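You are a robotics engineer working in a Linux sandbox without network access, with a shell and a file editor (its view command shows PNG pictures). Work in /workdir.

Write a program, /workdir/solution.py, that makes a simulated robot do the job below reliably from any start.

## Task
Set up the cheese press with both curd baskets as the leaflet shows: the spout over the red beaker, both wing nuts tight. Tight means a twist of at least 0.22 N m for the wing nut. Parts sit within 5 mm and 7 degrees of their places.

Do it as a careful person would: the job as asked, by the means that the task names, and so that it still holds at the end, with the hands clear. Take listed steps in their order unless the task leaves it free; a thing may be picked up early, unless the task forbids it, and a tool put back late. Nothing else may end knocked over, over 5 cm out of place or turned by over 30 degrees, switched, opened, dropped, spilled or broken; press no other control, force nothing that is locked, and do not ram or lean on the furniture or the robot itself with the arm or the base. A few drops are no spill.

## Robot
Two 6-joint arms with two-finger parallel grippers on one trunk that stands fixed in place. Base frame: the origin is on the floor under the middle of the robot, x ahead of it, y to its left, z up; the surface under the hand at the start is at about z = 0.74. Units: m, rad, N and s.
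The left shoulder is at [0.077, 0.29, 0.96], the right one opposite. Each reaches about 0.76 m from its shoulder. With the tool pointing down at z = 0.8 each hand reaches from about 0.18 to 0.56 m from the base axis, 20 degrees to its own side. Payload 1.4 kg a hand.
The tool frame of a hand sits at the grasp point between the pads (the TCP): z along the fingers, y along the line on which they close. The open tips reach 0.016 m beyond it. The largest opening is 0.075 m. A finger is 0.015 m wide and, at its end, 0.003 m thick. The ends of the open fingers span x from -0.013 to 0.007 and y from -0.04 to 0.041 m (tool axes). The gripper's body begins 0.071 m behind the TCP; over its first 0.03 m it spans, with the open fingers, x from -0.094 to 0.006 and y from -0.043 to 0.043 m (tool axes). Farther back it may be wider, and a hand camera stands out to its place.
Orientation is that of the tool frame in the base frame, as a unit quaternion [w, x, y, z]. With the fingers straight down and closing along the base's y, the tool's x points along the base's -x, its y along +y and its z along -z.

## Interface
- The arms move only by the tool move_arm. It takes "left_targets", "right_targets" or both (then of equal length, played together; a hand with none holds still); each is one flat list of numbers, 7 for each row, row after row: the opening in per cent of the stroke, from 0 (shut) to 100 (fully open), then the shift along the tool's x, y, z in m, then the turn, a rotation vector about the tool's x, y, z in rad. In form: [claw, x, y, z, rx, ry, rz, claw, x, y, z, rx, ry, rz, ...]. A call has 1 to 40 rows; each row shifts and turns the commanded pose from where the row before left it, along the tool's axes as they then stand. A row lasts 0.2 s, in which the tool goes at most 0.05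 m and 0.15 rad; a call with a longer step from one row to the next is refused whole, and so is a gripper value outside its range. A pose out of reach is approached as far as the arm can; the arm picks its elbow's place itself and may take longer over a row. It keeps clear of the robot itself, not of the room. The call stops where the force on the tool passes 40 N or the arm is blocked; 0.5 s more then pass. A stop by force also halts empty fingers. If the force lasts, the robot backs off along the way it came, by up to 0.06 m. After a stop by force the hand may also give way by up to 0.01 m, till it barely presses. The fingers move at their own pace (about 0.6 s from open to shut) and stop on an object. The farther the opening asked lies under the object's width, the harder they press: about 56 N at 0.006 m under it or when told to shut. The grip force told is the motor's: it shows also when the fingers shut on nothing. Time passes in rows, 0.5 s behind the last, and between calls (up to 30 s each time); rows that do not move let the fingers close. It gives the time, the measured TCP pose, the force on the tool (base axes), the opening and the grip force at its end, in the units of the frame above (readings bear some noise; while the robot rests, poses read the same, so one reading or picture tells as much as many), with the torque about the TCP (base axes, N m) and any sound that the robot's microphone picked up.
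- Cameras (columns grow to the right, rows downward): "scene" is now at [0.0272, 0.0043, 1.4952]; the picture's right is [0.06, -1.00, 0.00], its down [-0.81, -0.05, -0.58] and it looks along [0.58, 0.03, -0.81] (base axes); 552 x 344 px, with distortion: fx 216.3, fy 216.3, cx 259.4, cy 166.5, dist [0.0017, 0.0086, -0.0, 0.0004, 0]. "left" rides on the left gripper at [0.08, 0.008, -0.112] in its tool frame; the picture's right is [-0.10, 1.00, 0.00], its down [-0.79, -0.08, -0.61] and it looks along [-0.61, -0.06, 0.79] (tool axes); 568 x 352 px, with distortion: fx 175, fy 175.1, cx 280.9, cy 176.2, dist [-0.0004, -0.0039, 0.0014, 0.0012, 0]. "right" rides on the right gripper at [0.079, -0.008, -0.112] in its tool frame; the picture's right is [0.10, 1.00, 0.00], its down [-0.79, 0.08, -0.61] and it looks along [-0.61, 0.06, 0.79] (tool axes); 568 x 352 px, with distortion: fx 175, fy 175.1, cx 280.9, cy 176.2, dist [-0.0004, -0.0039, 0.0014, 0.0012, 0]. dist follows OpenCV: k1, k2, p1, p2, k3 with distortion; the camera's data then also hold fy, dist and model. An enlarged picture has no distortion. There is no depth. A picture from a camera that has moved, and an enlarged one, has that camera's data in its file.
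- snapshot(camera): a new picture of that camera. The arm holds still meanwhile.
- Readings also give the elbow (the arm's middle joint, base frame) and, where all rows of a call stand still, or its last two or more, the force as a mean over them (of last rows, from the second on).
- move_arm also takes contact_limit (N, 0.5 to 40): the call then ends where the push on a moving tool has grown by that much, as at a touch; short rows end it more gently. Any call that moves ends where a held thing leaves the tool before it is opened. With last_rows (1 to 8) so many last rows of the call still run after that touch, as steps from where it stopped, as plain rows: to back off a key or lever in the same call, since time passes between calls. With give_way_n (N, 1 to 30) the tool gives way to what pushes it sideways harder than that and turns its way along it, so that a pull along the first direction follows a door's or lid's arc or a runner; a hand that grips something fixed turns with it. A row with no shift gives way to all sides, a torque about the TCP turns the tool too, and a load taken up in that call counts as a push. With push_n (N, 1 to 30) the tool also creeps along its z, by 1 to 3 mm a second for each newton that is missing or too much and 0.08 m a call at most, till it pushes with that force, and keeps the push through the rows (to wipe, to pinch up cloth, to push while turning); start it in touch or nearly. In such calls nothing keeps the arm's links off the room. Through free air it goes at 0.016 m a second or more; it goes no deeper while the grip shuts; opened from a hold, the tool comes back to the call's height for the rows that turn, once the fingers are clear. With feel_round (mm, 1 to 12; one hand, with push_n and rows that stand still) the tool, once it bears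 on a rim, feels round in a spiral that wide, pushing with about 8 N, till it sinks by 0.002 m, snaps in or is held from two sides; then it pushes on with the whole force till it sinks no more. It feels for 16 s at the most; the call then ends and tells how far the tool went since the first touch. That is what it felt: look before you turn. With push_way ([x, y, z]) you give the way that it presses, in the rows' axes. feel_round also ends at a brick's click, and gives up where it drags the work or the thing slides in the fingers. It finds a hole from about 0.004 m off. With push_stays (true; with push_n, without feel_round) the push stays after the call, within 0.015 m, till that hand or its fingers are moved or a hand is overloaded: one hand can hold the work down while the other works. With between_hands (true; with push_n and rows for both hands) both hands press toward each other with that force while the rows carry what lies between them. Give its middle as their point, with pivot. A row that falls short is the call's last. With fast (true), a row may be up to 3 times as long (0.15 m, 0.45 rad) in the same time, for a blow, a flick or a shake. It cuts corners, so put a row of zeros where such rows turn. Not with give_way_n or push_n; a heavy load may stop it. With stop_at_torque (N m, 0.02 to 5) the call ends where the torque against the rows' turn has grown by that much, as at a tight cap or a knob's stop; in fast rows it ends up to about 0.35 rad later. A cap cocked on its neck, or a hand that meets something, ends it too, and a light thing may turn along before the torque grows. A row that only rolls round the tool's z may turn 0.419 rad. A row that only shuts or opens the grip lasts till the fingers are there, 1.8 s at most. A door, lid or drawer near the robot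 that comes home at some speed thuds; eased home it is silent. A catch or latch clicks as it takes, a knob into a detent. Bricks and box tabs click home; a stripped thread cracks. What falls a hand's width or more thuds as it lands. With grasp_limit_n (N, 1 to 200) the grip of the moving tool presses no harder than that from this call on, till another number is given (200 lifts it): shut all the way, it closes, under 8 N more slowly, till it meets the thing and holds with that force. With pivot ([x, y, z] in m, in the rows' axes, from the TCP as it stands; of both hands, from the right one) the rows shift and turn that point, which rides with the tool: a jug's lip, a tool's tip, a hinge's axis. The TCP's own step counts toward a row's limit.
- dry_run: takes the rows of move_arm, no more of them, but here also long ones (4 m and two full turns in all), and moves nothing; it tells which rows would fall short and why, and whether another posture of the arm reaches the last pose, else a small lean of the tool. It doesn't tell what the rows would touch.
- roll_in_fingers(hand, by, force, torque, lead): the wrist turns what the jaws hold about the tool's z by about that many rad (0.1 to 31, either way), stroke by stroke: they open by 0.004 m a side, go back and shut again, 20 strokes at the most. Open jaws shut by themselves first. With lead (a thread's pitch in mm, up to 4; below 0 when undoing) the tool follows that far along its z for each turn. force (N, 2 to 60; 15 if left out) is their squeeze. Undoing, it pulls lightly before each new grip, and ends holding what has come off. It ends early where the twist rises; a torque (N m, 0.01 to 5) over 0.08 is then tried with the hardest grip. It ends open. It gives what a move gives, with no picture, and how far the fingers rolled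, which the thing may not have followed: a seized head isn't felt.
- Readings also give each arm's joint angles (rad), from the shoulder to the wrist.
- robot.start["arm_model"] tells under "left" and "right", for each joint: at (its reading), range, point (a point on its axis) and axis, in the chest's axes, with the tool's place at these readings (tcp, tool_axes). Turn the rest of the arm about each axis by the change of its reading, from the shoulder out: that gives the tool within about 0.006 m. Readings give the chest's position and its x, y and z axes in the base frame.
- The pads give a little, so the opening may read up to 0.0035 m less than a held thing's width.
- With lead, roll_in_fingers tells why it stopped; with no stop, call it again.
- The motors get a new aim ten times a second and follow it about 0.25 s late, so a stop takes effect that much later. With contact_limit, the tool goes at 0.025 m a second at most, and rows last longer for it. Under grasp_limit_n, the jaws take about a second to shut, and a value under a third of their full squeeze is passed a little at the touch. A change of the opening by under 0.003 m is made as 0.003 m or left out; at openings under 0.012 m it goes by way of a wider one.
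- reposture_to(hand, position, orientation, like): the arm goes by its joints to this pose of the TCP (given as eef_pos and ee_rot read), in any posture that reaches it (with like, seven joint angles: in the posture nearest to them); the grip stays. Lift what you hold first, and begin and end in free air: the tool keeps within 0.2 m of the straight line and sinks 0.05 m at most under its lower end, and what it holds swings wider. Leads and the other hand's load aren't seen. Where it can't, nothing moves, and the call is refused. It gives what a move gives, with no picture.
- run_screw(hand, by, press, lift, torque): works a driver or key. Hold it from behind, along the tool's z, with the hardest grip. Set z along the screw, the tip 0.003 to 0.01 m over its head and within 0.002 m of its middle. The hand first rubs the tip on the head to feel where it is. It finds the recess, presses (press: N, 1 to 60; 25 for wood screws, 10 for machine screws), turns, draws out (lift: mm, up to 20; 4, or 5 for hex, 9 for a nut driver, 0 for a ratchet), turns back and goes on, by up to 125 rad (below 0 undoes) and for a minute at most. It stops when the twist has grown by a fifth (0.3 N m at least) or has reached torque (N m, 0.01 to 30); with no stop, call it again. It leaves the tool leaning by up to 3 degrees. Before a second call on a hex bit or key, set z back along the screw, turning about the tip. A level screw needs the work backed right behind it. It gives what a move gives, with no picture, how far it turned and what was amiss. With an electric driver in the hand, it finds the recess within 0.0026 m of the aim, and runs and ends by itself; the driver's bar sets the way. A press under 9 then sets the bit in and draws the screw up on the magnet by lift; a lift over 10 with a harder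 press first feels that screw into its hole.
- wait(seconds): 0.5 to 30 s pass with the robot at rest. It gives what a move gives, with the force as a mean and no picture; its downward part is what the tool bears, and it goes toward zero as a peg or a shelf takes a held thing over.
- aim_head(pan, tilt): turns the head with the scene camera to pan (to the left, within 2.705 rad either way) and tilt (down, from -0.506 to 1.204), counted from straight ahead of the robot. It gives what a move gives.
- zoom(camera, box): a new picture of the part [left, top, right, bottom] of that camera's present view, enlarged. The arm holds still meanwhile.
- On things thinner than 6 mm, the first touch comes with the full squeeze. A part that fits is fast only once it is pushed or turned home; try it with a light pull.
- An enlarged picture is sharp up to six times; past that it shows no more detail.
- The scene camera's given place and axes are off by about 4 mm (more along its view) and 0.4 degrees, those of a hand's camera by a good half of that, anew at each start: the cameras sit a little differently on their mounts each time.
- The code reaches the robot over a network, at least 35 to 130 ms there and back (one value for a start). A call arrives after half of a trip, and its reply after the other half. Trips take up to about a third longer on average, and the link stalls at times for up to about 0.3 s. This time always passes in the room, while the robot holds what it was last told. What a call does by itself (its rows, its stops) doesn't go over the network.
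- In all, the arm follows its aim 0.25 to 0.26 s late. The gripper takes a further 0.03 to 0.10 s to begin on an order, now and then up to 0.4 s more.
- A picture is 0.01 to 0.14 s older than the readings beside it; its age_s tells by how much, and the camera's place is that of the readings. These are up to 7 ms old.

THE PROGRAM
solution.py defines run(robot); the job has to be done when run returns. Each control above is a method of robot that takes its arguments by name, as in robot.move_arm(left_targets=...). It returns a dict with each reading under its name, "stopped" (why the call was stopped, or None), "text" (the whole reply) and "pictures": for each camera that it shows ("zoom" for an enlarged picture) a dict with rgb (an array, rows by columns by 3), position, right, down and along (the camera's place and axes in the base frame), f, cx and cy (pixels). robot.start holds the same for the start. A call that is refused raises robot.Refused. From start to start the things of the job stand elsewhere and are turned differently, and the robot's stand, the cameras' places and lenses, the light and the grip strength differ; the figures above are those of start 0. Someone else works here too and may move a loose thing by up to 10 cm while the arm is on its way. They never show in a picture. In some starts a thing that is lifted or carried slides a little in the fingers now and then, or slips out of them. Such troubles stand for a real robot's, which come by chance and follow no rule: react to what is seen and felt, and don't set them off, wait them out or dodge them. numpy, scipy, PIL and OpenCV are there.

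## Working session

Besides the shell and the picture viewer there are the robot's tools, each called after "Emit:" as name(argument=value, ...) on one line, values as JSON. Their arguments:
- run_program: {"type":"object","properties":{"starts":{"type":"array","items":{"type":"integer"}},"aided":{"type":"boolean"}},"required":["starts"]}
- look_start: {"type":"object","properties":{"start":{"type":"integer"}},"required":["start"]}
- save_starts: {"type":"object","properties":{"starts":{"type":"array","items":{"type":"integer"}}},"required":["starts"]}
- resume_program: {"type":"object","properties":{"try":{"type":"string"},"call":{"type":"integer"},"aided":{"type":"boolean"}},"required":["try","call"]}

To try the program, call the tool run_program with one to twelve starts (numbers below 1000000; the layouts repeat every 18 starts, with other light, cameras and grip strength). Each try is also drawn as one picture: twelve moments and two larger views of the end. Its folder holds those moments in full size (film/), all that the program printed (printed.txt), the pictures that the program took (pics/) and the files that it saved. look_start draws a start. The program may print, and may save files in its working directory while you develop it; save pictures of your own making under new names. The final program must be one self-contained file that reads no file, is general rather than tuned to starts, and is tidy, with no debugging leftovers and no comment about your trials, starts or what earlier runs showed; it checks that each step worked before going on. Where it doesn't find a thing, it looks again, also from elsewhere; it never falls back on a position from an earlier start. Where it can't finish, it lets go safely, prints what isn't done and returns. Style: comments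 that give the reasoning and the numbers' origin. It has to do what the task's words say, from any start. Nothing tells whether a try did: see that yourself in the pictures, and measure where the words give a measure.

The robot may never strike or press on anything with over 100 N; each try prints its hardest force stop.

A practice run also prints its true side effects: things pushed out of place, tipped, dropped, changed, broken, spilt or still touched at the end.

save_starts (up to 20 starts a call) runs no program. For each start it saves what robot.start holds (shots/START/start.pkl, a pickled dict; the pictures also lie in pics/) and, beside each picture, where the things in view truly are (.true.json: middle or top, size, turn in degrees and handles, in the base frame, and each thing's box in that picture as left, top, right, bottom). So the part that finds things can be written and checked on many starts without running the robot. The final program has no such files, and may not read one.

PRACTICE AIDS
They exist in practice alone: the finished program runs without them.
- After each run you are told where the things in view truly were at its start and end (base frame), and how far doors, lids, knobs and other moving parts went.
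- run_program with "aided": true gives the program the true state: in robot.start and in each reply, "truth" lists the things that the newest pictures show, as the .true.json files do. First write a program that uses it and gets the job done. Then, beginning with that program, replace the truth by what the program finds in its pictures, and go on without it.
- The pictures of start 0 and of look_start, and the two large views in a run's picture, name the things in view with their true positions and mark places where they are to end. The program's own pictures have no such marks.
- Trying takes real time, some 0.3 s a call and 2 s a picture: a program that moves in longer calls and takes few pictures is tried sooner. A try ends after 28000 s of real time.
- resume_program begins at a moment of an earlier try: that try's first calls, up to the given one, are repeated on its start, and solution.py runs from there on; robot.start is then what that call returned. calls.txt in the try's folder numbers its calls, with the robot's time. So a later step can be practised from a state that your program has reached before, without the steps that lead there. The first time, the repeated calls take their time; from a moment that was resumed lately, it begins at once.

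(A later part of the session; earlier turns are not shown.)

```bash
cd /workdir; ls; wc -l src/*.py dev/*.py
```

```text
dev
pics
runs
shots
solution.py
src
start0
tools
view
    27 src/s0_head.py
    87 src/s1_geometry.py
   167 src/s2_shapes.py
    89 src/s3_belief.py
   280 src/s4_arm.py
   196 src/s5_vision.py
   182 src/s6_world.py
   135 src/s7_grasps.py
   133 src/s9_job.py
   106 dev/core0.py
    51 dev/geo2.py
    31 dev/geo_parts.py
    15 dev/geo_press.py
   108 dev/hooks.py
    19 dev/kin0.py
     4 dev/lib.py
    31 dev/plan_test.py
    17 dev/t.py
    26 dev/t2.py
    33 dev/t3.py
     8 dev/t4.py
    11 dev/t5.py
    14 dev/t6.py
    13 dev/t7.py
    10 dev/t8.py
    21 dev/truth.py
   129 dev/vis0.py
  1943 total
```

```bash
cd /workdir; cat src/s0_head.py src/s1_geometry.py src/s2_shapes.py
```

```text
"""Sets up the cheese press in the leaflet's order.

The arms' readings are degrees off, while the parts fit within a millimetre.  So the program
keeps one Kalman filter over the arms' errors, the cameras' mounts and every part's pose, and
feeds it with edge-model fits from enlarged pictures.  Contact is sensed as lag: the soft arm
falls behind its command when something bears it.

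Poses are 4x4 matrices, in metres and radians.  The parts' sizes are written in millimetres;
they were measured in enlarged pictures of the parts.
"""
import cv2
import numpy as np
from scipy.linalg import block_diag
from scipy.sparse.csgraph import dijkstra
from scipy.spatial import ConvexHull
from scipy.spatial.transform import Rotation

MM = 1e-3
DEG = np.pi / 180
X, Y, Z = range(3)
TABLE = 0.74    # height of the table top, from the task


class Trouble(Exception):
    """A step did not work out."""


# ---------------------------------------------------------------------------- poses

def shift(offset):
    """The pose (or poses) that only shifts."""
    offset = np.asarray(offset, float)
    pose = np.zeros(offset.shape[:-1] + (4, 4)) + np.eye(4)
    pose[..., :3, 3] = offset
    return pose


def rise(height):
    """The pose (or poses) that only shifts along z."""
    return shift(np.multiply.outer(height, [0, 0, 1]))


def spin(axis, angle):
    """The pose (or poses) that only turns about X, Y or Z."""
    angle = np.asarray(angle, float)
    i, j = (axis + 1) % 3, (axis + 2) % 3
    pose = np.zeros(angle.shape + (4, 4)) + np.eye(4)
    pose[..., i, i] = pose[..., j, j] = np.cos(angle)
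    pose[..., j, i] = np.sin(angle)
    pose[..., i, j] = -np.sin(angle)
    return pose


def nudge(step):
    """The pose (or poses) of a step: three numbers of shift, then a rotation vector."""
    step = np.asarray(step, float)
    pose = shift(step[..., :3])
    pose[..., :3, :3] = Rotation.from_rotvec(step[..., 3:]).as_matrix()
    return pose


def inverse(pose):
    back = np.zeros_like(pose) + np.eye(4)
    back[..., :3, :3] = np.swapaxes(pose[..., :3, :3], -1, -2)
    back[..., :3, 3:] = -back[..., :3, :3] @ pose[..., :3, 3:]
    return back


def gap(start, end):
    """The step that leads from start to end, in start's axes."""
    between = inverse(start) @ end
    turn = Rotation.from_matrix(between[..., :3, :3]).as_rotvec()
    return np.concatenate([between[..., :3, 3], turn], -1)


def carry(pose, points):
    """Points given in the pose's axes, in the axes that the pose is given in."""
    points = np.asarray(points, float)
    if points.ndim == 1:
        return pose[..., :3, :3] @ points + pose[..., :3, 3]
    return points @ np.swapaxes(pose[..., :3, :3], -1, -2) + pose[..., None, :3, 3]


def adjoint(pose):
    """Takes a small step in the pose's axes to the same step in the outer axes."""
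    turn = pose[:3, :3]
    matrix = block_diag(turn, turn)
    matrix[:3, 3:] = np.cross(pose[:3, 3], turn.T).T
    return matrix


def length(vector):
    return np.sqrt(np.einsum('...i,...i->...', vector, vector))


def heading(pose):
    """Angle of the pose's x axis, seen from above."""
    return np.arctan2(pose[..., 1, 0], pose[..., 0, 0])


def tilt(pose):
    """Angle between the pose's z axis and the vertical."""
    return np.arccos(np.clip(pose[..., 2, 2], -1, 1))


def upright(pose, height):
    """The pose with its tilt taken out, set at the given height."""
    return shift([pose[0, 3], pose[1, 3], height]) @ spin(Z, heading(pose))


def wrapped(angle, period=2 * np.pi):
    return (angle + period / 2) % period - period / 2


# ---------------------------------------------------------------------------- shapes
# A part is a list of tubes and prisms.  Each gives the edges that a camera would see, tells
# which points it hides from an eye, and how far points are from it.

SKIN = 0.3 * MM     # a shape is shrunk by this much when hiding, so that its own edges show


def shares(span, spacing, least):
    """Evenly spread shares of a span, about the spacing apart."""
    count = max(least, int(span / spacing))
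    return (np.arange(count) + 0.5) / count


class Tube:
    """An upright tube, or a cylinder if inner is 0.  Sizes are given in mm."""

    def __init__(self, outer, inner, low, high, at=(0, 0), shows='top mouth foot sides'):
        self.outer, self.inner, self.low, self.high = np.multiply([outer, inner, low, high], MM)
        self.at = np.array([*at, 0]) * MM
        self.shows = shows

    def edges(self, eye, spacing):
        angle = 2 * np.pi * shares(2 * np.pi * self.outer, spacing, 16)
        out = np.stack([np.cos(angle), np.sin(angle), 0 * angle], 1)
        circles = (('top', self.outer, self.high), ('mouth', self.inner, self.high),
                   ('foot', self.outer, self.low), ('throat', self.inner, self.low))
        edges = [(self.at + radius * out + [0, 0, z], out[:, [1, 0, 2]] * [-1, 1, 0])
                 for name, radius, z in circles if radius and name in self.shows]
        if 'sides' in self.shows:
            x, y, _ = eye - self.at
            z = self.low + (self.high - self.low) * shares(self.high - self.low, spacing, 2)
            for side in (-1, 1):
                graze = np.arctan2(y, x) + side * np.arccos(min(1, self.outer / np.hypot(x, y)))
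                foot = self.at + self.outer * np.array([np.cos(graze), np.sin(graze), 0])
                edges.append((foot + np.outer(z, [0, 0, 1]), np.tile([0, 0, 1.], (len(z), 1))))
        return edges

    def hides(self, points, eye):
        start, ray = points - self.at, eye - points
        climb = np.where(np.abs(ray[:, 2]) < 1e-9, 1e-9, ray[:, 2])
        ends = (np.array([[self.low + SKIN], [self.high - SKIN]]) - start[:, 2]) / climb
        run = (ray[:, :2] ** 2).sum(1) + 1e-12
        nearest = -(start[:, :2] * ray[:, :2]).sum(1) / run
        miss = (start[:, :2] ** 2).sum(1) - nearest ** 2 * run

        def half_chord(radius):
            return np.sqrt(np.maximum(radius ** 2 - miss, 0) / run)

        wall = half_chord(self.outer - SKIN)
        enter = np.maximum(np.maximum(ends.min(0), nearest - wall), 0)
        leave = np.minimum(np.minimum(ends.max(0), nearest + wall), 1)
        bore = half_chord(self.inner + SKIN) if self.inner else 0
        return (leave > enter) & ((enter < nearest - bore) | (leave > nearest + bore))

    def distance(self, points):
        radius = length(points[:, :2] - self.at[:2])
        across = np.maximum(radius - self.outer, self.inner - radius if self.inner else -1)
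        along = np.maximum(points[:, 2] - self.high, self.low - points[:, 2])
        return (np.hypot(np.maximum(across, 0), np.maximum(along, 0))
                + np.minimum(np.maximum(across, along), 0))


class Prism:
    """A convex outline swept along an axis from low to high.  Sizes are given in mm."""

    def __init__(self, outline, low, high, axis=Z, shows=True):
        outline, n = np.array(outline, float), len(outline)
        corners = np.concatenate([np.insert(outline, axis, end, 1) for end in (low, high)]) * MM
        self.faces = np.unique(ConvexHull(corners).equations.round(9), axis=0)
        self.lines = [(corners[a], corners[b] - corners[a]) for i in range(n * shows)
                      for a, b in ((i, (i + 1) % n), (n + i, n + (i + 1) % n), (i, n + i))]
        self.corners = corners

    def edges(self, eye, spacing):
        edges = []
        for start, run in self.lines:
            points = start + np.outer(shares(length(run), spacing, 1), run)
            edges.append((points, np.tile(run / length(run), (len(points), 1))))
        return edges

    def hides(self, points, eye):
        height = points @ self.faces[:, :3].T + self.faces[:, 3] + SKIN
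        climb = (eye - points) @ self.faces[:, :3].T
        crossing = -height / np.where(np.abs(climb) < 1e-12, 1e-12, climb)
        enter = np.where(climb < 0, crossing, 0).max(1).clip(0)
        return enter < np.where(climb >= 0, crossing, 1).min(1).clip(None, 1)

    def distance(self, points):
        return (points @ self.faces[:, :3].T + self.faces[:, 3]).max(1)


def box(x0, x1, y0, y1, z0, z1, **options):
    return Prism([(x0, y0), (x1, y0), (x1, y1), (x0, y1)], z0, z1, **options)


class Model:
    """The shapes of one kind of part, with a ball round them all for quick tests."""

    def __init__(self, name, shapes, mass=0.0):
        self.name, self.shapes, self.mass = name, shapes, mass
        hull = np.concatenate([shape.corners if isinstance(shape, Prism) else shape.at + [
            (shape.outer * np.cos(angle), shape.outer * np.sin(angle), z)
            for angle in np.arange(16) * np.pi / 8 for z in (shape.low, shape.high)]
            for shape in shapes])
        self.hull = hull
        self.middle = (hull.min(0) + hull.max(0)) / 2
        self.radius = length(hull - self.middle).max()
        self.height = hull[:, 2].max()

    def outline(self, eye, f):
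        """Points on the edges that the part itself leaves in view, their tangents and edges.

        They lie about 6 pixels apart in a picture of focal length f.
        """
        spacing = max(6 * self.distance(eye[None])[0] / f, 0.7 * MM)
        edges = [edge for shape in self.shapes for edge in shape.edges(eye, spacing)]
        points, tangents = (np.concatenate(column) for column in zip(*edges))
        number = np.repeat(np.arange(len(edges)), [len(edge[0]) for edge in edges])
        seen = ~self.hides(points, eye)
        return points[seen], tangents[seen], number[seen]

    def hides(self, points, eye):
        return np.any([shape.hides(points, eye) for shape in self.shapes], 0)

    def distance(self, points):
        return np.min([shape.distance(points) for shape in self.shapes], 0)


# Each part's origin lies under its middle.  The press has its rods along x and the beaker's
# ring toward -y; the tray has its spout toward -y; the nut has its wings along x.
ROD_X, ROD_TOP, RING_Y, PLINTH, PEDESTAL = 88, 223, -82.7, 22, 58
WING = [(8.2, 1.4), (12.1, 2), (22, 11), (22, 20), (18, 23), (13.1, 21), (6.9, 11.5)]
PRESS = Model('press', [
    box(-112, 112, -118, 70, 4, PLINTH),
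    Tube(56, 0, PLINTH, PEDESTAL),
    Tube(27, 23, PLINTH, 24.2, at=(0, RING_Y), shows='top mouth'),
    *[Tube(3.8, 0, PLINTH, 63, at=(x, y), shows='sides') for x in (-42.7, 42.7)
      for y in (-42.7, 42.7)],
    *[Tube(3.8, 0, 30, ROD_TOP - 1.5, at=(x, 0), shows='sides') for x in (-ROD_X, ROD_X)],
    *[Tube(2.9, 0, ROD_TOP - 1.5, ROD_TOP, at=(x, 0), shows='top')
      for x in (-ROD_X, ROD_X)]])
BEAKER = Model('beaker', [Tube(22, 18.9, 1, 32), Tube(21, 0, 0, 3, shows='')], 0.03)
TRAY = Model('tray', [Tube(55, 52.4, 1.6, 18, shows='top mouth foot'),
                      Tube(53, 0, 0, 4, shows=''), box(-9, 9, -76, -54, 3, 11.6)], 0.1)
PLATE = Model('drip plate', [Tube(55, 52.4, 8.5, 25, shows='top mouth foot'),
                             Tube(53, 0, 7, 11, shows=''), Tube(26, 23, 0, 7, shows='')], 0.12)
BASKET = Model('basket', [Tube(48, 45.4, 50.4, 52, shows='top'),
                          Tube(48, 43.9, 1.4, 50.4, shows='mouth foot sides'),
                          Tube(44, 0, 0, 28, shows='top')], 0.25)
FOLLOWER = Model('follower', [Tube(42.5, 0, 2, 11, shows='top foot'),
                              Tube(22, 0, 0, 30.5, shows=''), Tube(22, 0, 11, 12, shows='foot'),
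                              Tube(20.4, 0, 30.5, 32, shows='top')], 0.06)
BAR = Model('bar', [box(-108, 108, -17, 17, 0, 18),
                    *[Tube(4.7, 0, 17, 18, at=(x, 0), shows='top')
                      for x in (-ROD_X, ROD_X)]], 0.08)
WASHER = Model('washer', [Tube(12, 4.5, 0, 2, shows='top mouth')])
NUT = Model('wing nut', [Tube(8.3, 4.2, 0, 11.5),
                         *[Prism(np.multiply(WING, [side, 1]), -2, 2, axis=Y)
                           for side in (-1, 1)]])
RAILS = (25, 72)
BOARD = Model('parts board', [box(-22, 22, -95, 95, 0, 8),
                              *[box(-20, 20, y - 4.2, y + 4.2, 8, 16) for y in RAILS]])
LEAFLET = Model('leaflet', [Prism([(-140, 0), (53, 0), (0, 265)], -210, 210, axis=X)])
# The grey plate that carries the shoulders, in the base frame above the table's height.
CHASSIS = Model('chassis', [box(-400, 140, -420, 420, -100, 155, shows=False)])
```

```bash
cd /workdir; cat src/s3_belief.py src/s4_arm.py
```

```text
# ---------------------------------------------------------------------------- belief

class Belief:
    """One Kalman filter over everything that is known only roughly.

    Its members hold their own estimates; each gives pose(), jacobian() (the small step of that
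    pose, in the base frame, for each of the filter's numbers) and correct(step).
    """

    def __init__(self):
        self.cov = np.zeros((0, 0))
        self.members = []

    def enrol(self, member, sigma):
        first = len(self.cov)
        self.cov = block_diag(self.cov, np.diag(np.square(sigma)))
        self.members.append(member)
        return slice(first, len(self.cov))

    def fade(self, slots, keep, sigma):
        """Keeps a share of what is known of these numbers and adds fresh doubt."""
        self.cov[slots, :] *= keep
        self.cov[:, slots] *= keep
        self.cov[slots, slots] += np.diag(np.square(sigma))

    def relative(self, observer, thing):
        """The thing's pose in the observer's axes, and its jacobian in the thing's axes."""
        pose = thing.pose()
        jacobian = adjoint(inverse(pose)) @ (thing.jacobian() - observer.jacobian())
        return inverse(observer.pose()) @ pose, jacobian

    def doubt(self, observer, thing):
        jacobian = self.relative(observer, thing)[1]
        return jacobian @ self.cov @ jacobian.T

    def fuse(self, observer, thing, seen, information, pull):
        """Takes in a fit: the relative pose seen, its information, and the edges' pull there."""
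        taken = np.zeros(len(self.cov))
        for _ in range(3):      # repeated, since the first corrections are some degrees large
            expected, jacobian = self.relative(observer, thing)
            spread = self.cov @ jacobian.T
            gain = spread @ np.linalg.inv(np.eye(6) + information @ jacobian @ spread)
            step = gain @ (information @ (gap(expected, seen) + jacobian @ taken) + pull) - taken
            for member in self.members:
                member.correct(step[member.slots])
            taken += step
        self.cov -= gain @ information @ spread.T
        self.cov = (self.cov + self.cov.T) / 2


def sigmas(across, height, tipping, turning):
    """Six standard deviations of a pose from four, given in mm and degrees."""
    return np.array([across * MM] * 2 + [height * MM] + [tipping * DEG] * 2 + [turning * DEG])


class Frame:
    """A pose relative to a parent (None: the base frame), as a member of the belief."""

    def __init__(self, belief, parent, local, sigma):
        self.belief, self.parent, self.local = belief, parent, local
        self.slots = belief.enrol(self, sigma)

    def pose(self):
        return self.parent.pose() @ self.local if self.parent else self.local

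    def jacobian(self):
        jacobian = self.parent.jacobian() if self.parent else np.zeros((6, len(self.belief.cov)))
        jacobian[:, self.slots] += adjoint(self.pose())
        return jacobian

    def correct(self, step):
        self.local = self.local @ nudge(step)

    def put(self, parent, pose, sigma):
        """Starts afresh from this pose in the base frame, from now on riding on the parent."""
        self.parent = parent
        self.local = inverse(parent.pose()) @ pose if parent else pose
        self.belief.fade(self.slots, 0, sigma)

    def loosen(self, sigma):
        self.belief.fade(self.slots, 1, sigma)


class Thing(Frame):
    def __init__(self, belief, model, pose, sigma):
        super().__init__(belief, None, pose, sigma)
        self.model = model


# ---------------------------------------------------------------------------- arms
# Links and ranges are those of robot.start["arm_model"], counted alike for both arms, and with
# the third, fourth and fifth joint at zero when the forearm is level and the tool points down.

UPPER_ARM, FOREARM, FOREARM_KINK, WRIST_DROP, SHOULDER_OUT = 0.264, 0.245, 0.06, 0.074, 0.02
DOWN = spin(Y, np.pi)
WRIST_TO_TOOL = shift([-0.044, 0, -0.1663]) @ DOWN
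LINKS = shift([[0, 0, 0], [SHOULDER_OUT, 0, 0], [0, 0, UPPER_ARM], [FOREARM, 0, FOREARM_KINK],
               [0, 0, -WRIST_DROP], [0, 0, 0]])
AXES = (Z, Y, Y, Y, X, Z)
# The elbow is straight at -1.33.  Beyond -0.9 it gains under 1 cm of reach, but the tool jumps.
LOWEST = np.array([-2.58, -1.535, -0.9, -3.106, -1.535, -2.059])
HIGHEST = np.array([2.58, 2.059, 1.483, -0.035, 1.535, 2.059])
LEVERS = np.array([0.45, 0.45, 0.35, 0.2, 0.17, 0.08])     # the hand's way per radian, roughly
STIFFNESS = np.array([90, 90, 90, 10, 10, 10])      # N m per radian, from pressing on the table
STROKE = 0.075


def link_poses(foot, joints):
    """The six links' poses and the tool's, for one set of joint angles or many."""
    poses = [foot]
    for index, (link, axis) in enumerate(zip(LINKS, AXES)):
        poses.append(poses[-1] @ link @ spin(axis, joints[..., index]))
    return poses[1:] + [poses[-1] @ WRIST_TO_TOOL]


def joints_for(foot, tool):
    """The joint angles for tool poses; out of reach, the elbow comes out straight."""
    wrist = inverse(foot) @ tool @ inverse(WRIST_TO_TOOL)
    swing = np.arctan2(wrist[..., 1, 3], wrist[..., 0, 3])
    wrist = spin(Z, -swing) @ wrist
    pitch = np.arctan2(wrist[..., 0, 2], wrist[..., 2, 2])
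    side = -np.arcsin(np.clip(wrist[..., 1, 2], -1, 1))
    roll = heading(spin(X, -side) @ spin(Y, -pitch) @ wrist)
    out = wrist[..., 0, 3] - SHOULDER_OUT + WRIST_DROP * np.sin(pitch)
    up = wrist[..., 2, 3] + WRIST_DROP * np.cos(pitch)
    span, forearm = np.hypot(out, up), np.hypot(FOREARM, FOREARM_KINK)
    cosine = (UPPER_ARM ** 2 + span ** 2 - forearm ** 2) / (2 * UPPER_ARM * span)
    shoulder = np.arctan2(out, up) - np.arccos(np.clip(cosine, -1, 1))
    slope = np.arctan2(FOREARM_KINK, FOREARM) - np.arctan2(
        up - UPPER_ARM * np.cos(shoulder), out - UPPER_ARM * np.sin(shoulder))
    return np.stack([swing, shoulder, slope - shoulder, pitch - slope, side, roll], -1)


def leeway(joints):
    """How far the joints are from the ends of their ranges; negative beyond them."""
    return np.minimum(joints - LOWEST, HIGHEST - joints).min(-1)


def travel_cost(start, end):
    return length((end - start) * LEVERS)


def sag_pattern(joints):
    """How gravity's bending of the joints varies with the posture, for five unknown amounts."""
    slope = joints[..., 1] + joints[..., 2]
    pitch = slope + joints[..., 3]
    pattern = np.zeros(joints.shape + (5,))
    pattern[..., 1, 0] = np.sin(joints[..., 1])
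    pattern[..., 1, 1] = pattern[..., 2, 2] = np.cos(slope)
    pattern[..., 3, 3] = np.sin(pitch)
    pattern[..., 4, 4] = np.sin(joints[..., 4]) * np.cos(pitch)
    return pattern


def finger_balls():
    """Balls (x, y, z, radius) that fill the finger on the +y side when the hand is shut.

    In pictures the finger is a wedge: one edge straight at x = 7 mm, the other slanting.
    """
    balls = []
    for z in (14.5, 9, 3, -5, -14, -25, -37, -50, -62):
        radius = np.interp(z, [-55, -14, 16], [24, 6.5, 3]) / 2
        back = np.interp(z, [-56, -45, -30, -5, 16], [-94, -66, -47, -24, -8]) + radius
        count = int((7 - radius - back) / (5 + radius)) + 2
        balls += [(x, radius, z, radius) for x in np.linspace(back, 7 - radius, count)]
    return np.array(balls) * MM


FINGER = finger_balls()
# The gripper's body, its motor, the camera's stalk and the camera, in the tool's axes.
PALM = np.array([(x, y, -80, 17) for x in (-80, -56, -32, -8) for y in (-30, 0, 30)]
                + [(-44, 0, z, 33) for z in (-110, -140)]
                + [(x, 0, -128, 9) for x in (0, 20, 40, 60)] + [(91, 0, -126, 22)]) * MM
# Wrist, forearm and upper arm, by the number of the link that they ride on.  The shoulder can
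# hide things but not hit them, so its balls are apart.
LIMBS = [(3, np.array([(0, 0, -74, 40), (65, 0, -70, 42), (40, 0, -20, 38)]) * MM),
         (2, np.array([(x, 0, 55, 45) for x in (40, 90, 140, 195, 245)]) * MM),
         (1, np.array([(0, 0, z, 50) for z in (198, 264)]) * MM)]
SHOULDER = [(1, np.array([(0, 0, z, 55) for z in (0, 66, 132)]) * MM)]
# The fingertips' corners in the tool's axes, and the middle of the pads just behind them.
TIP_CORNERS = np.array([(7, 0, 16), (-8, 0, 16)]) * MM
PAD = np.array([0, 0, 9]) * MM
PLAY = np.array([1.5, 1.5, 1.5, 2.5, 2.5, 2.5]) * 1e-3   # backlash and flex, per joint
MOST_LEAD = sigmas(5, 5, 1, 1)      # friction holds the tool this far off at most


def hand_balls(width):
    finger = FINGER + [0, width / 2, 0, 0]
    return np.concatenate([finger, finger * [1, -1, 1, 1], PALM])


class Arm:
    """One arm: what its readings mean, and how to move it.

    The true joint angles are the readings plus an offset, sag and play; the foot is off too.
    All poses that go in and out are true ones.
    """

    def __init__(self, robot, belief, side):
        self.robot, self.belief, self.side = robot, belief, side
        self.sign = 1 if side == 'left' else -1
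        self.foot = shift([0.06, 0.3 * self.sign, 0.96])
        self.errors = np.zeros(20)
        self.offset, self.sag, self.foot_error, self.play = np.split(self.errors, [6, 11, 14])
        self.slots = belief.enrol(self, np.r_[[1 * DEG] * 3, [3.5 * DEG] * 3, [0.004] * 5,
                                              [12 * MM] * 3, PLAY])
        self.joints = None
        self.read(robot.start)
        self.command = self.reading     # the pose last commanded, in the readings' terms
        self.lead = np.zeros(6)         # a step added to the tool's aim, to make up for friction
        self.opening = self.width
        self.held = None

    def read(self, reply):
        w, x, y, z = reply[self.side + '_ee_rot']
        reading = shift(reply[self.side + '_eef_pos'])
        reading[:3, :3] = Rotation.from_quat([x, y, z, w]).as_matrix()
        self.width = reply[self.side + '_width']
        self.squeeze = reply[self.side + '_grasp_force']
        self.stand_at(reading)

    def stand_at(self, reading):
        """Takes a new reading.  What is known of the play is lost over about a radian's travel."""
        joints = joints_for(self.foot, reading)
        if self.joints is not None:
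            keep = np.exp(-length(joints - self.joints))
            self.play *= keep
            self.belief.fade(slice(self.slots.stop - 6, self.slots.stop), keep,
                             PLAY * np.sqrt(1 - keep ** 2))
        self.reading, self.joints = reading, joints

    def bend(self, joints):
        return self.offset + self.play + sag_pattern(joints) @ self.sag

    def links(self, joints):
        return link_poses(shift(self.foot_error) @ self.foot, joints + self.bend(joints))

    def solve(self, tool):
        """The joint readings at which the tool truly has these poses."""
        joints = joints_for(shift(self.foot_error) @ self.foot, tool)
        return joints - self.bend(joints - self.offset)

    def pose(self):
        return self.links(self.joints)[-1]

    def jacobian(self):
        screws = np.stack([adjoint(link)[:, 3 + axis]
                           for link, axis in zip(self.links(self.joints), AXES)], 1)
        jacobian = np.zeros((6, len(self.belief.cov)))
        jacobian[:, self.slots] = np.hstack([screws, screws @ sag_pattern(self.joints),
                                             np.eye(6, 3), screws])
        return jacobian

    def correct(self, step):
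        self.errors += step

    def balls(self, joints, width, limbs=LIMBS):
        """Centres and radii of the balls that fill the hand and the arm."""
        links = self.links(joints)
        groups = [(links[-1], hand_balls(width))] + [(links[i], balls) for i, balls in limbs]
        return (np.concatenate([carry(pose, balls[:, :3]) for pose, balls in groups], -2),
                np.concatenate([balls[:, 3] for _, balls in groups]))

    def droop(self, joints):
        """How far the soft joints yield to the weight of what the hand holds."""
        if not self.held:
            return 0
        *links, tool = self.links(joints)
        load = carry(tool @ self.held.local, self.held.model.middle)
        levers = [np.cross(link[..., :3, axis], load - link[..., :3, 3])[..., 2]
                  for link, axis in zip(links, AXES)]
        return -9.81 * self.held.model.mass * np.stack(levers, -1) / STIFFNESS

    def send(self, joints, **options):
        """Plays these joint readings as rows.  A stop by force or a block is a trouble."""
        joints = np.asarray(joints)
        poses = link_poses(self.foot, joints - self.droop(joints))[-1] @ nudge(self.lead)
        for first in range(0, len(poses), 40):
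            part = poses[first:first + 40]
            steps = gap(np.concatenate([[self.command], part[:-1]]), part)
            rows = np.insert(steps, 0, 100 * np.clip(self.opening / STROKE, 0, 1), 1)
            reply = self.robot.move_arm(**{self.side + '_targets': rows.ravel().tolist()},
                                        **options)
            self.command = part[-1]
            self.read(reply)
            if reply['stopped']:
                self.command = self.reading
                self.lead[:] = 0
                raise Trouble(f'the {self.side} arm was {reply["stopped"]}')

    def aim(self):
        """The joint readings that were last asked for."""
        joints = joints_for(self.foot, self.command @ inverse(nudge(self.lead)))
        return joints + self.droop(joints + self.droop(joints))

    def follow(self, path, stride):
        """Moves through joint readings, with at most stride (one value a leg) to a row."""
        path = np.concatenate([[self.aim()], path])
        tools = link_poses(self.foot, path)[-1]
        legs = gap(tools[:-1], tools[1:])
        rows = np.maximum(length(legs[:, :3]) / stride, length(legs[:, 3:]) / np.minimum(
            0.12, 10 * np.asarray(stride)))
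        clock = np.r_[0, np.cumsum(rows + 1e-9)]
        ticks = np.linspace(0, clock[-1], int(clock[-1]) + 2)[1:]
        self.send(np.stack([np.interp(ticks, clock, angles) for angles in path.T], 1))

    def sweep(self, tools, stride):
        """Moves the tool through these poses."""
        path = self.solve(tools)
        if np.any(path < LOWEST - [0, 0, 0.25, 0, 0, 0] - 0.02) or np.any(path > HIGHEST + 0.02):
            raise Trouble(f'the {self.side} arm cannot reach that far')
        self.follow(path, stride)

    def glide(self, tool, stride=8 * MM):
        """Moves the tool in a straight line."""
        start = self.links(self.aim())[-1]
        step = gap(start, tool)
        count = int(length(step[:3]) / 0.01 + length(step[3:]) / 0.05) + 1
        self.sweep(start @ nudge(np.outer(np.arange(1, count + 1) / count, step)), stride)

    def miss(self, tool, point):
        """From where the point (tool axes) is to where it would be with the tool at this pose."""
        return carry(tool, point) - carry(self.pose(), point)

    def steer(self, tool, point, onward=0.0):
        """One step of aiming past friction: takes up most of the sideways and turning miss.

        The height is left alone, so that the aim does not wind up against what bears the tool.
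        """
        level = rise(self.miss(tool, point)[2]) @ self.pose()
        self.lead += 0.7 * gap(level, tool)
        self.lead = self.lead.clip(-MOST_LEAD, MOST_LEAD)
        self.send([self.solve(rise(onward) @ tool)])

    def settle(self, tool, point=PAD, within=0.5 * MM, tries=6):
        """Moves to the pose and steers till the point is over its place."""
        self.glide(tool)
        for _ in range(tries):
            turn = length(gap(self.pose(), tool)[3:])
            if length(self.miss(tool, point)[:2]) < within and turn < 15 * within:
                break
            self.steer(tool, point)

    def lower(self, tool, point=PAD, stride=3 * MM, push=4 * MM, guided=False):
        """Sinks to the pose unless something bears the tool first; returns the height left.

        The tool is steered on the way, unless the work itself guides it.  It is borne when it
        stalls although the aim has gone on by push (0.75 N a millimetre) beyond the 3 mm that
        friction lets it trail.
        """
        aim = carry(self.links(self.aim())[-1], point)[2] - carry(tool, point)[2]
        above = -self.miss(tool, point)[2]
        stalled = 0
        while above > 0.5 * MM and (stalled < push or above - aim < 3 * MM + push):
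            step = np.clip(above, 1.5 * MM, stride)
            if guided:
                self.send([self.solve(rise(aim - step) @ tool)])
            else:
                self.steer(rise(aim) @ tool, point, -step)
            aim, before, above = aim - step, above, -self.miss(tool, point)[2]
            stalled = stalled + step if before - above < 0.4 * step else 0
        return above

    def grip(self, opening, **options):
        """Opens or shuts the fingers where they are, and waits for them."""
        self.opening = opening
        self.send([self.aim()] * 2, **options)
```

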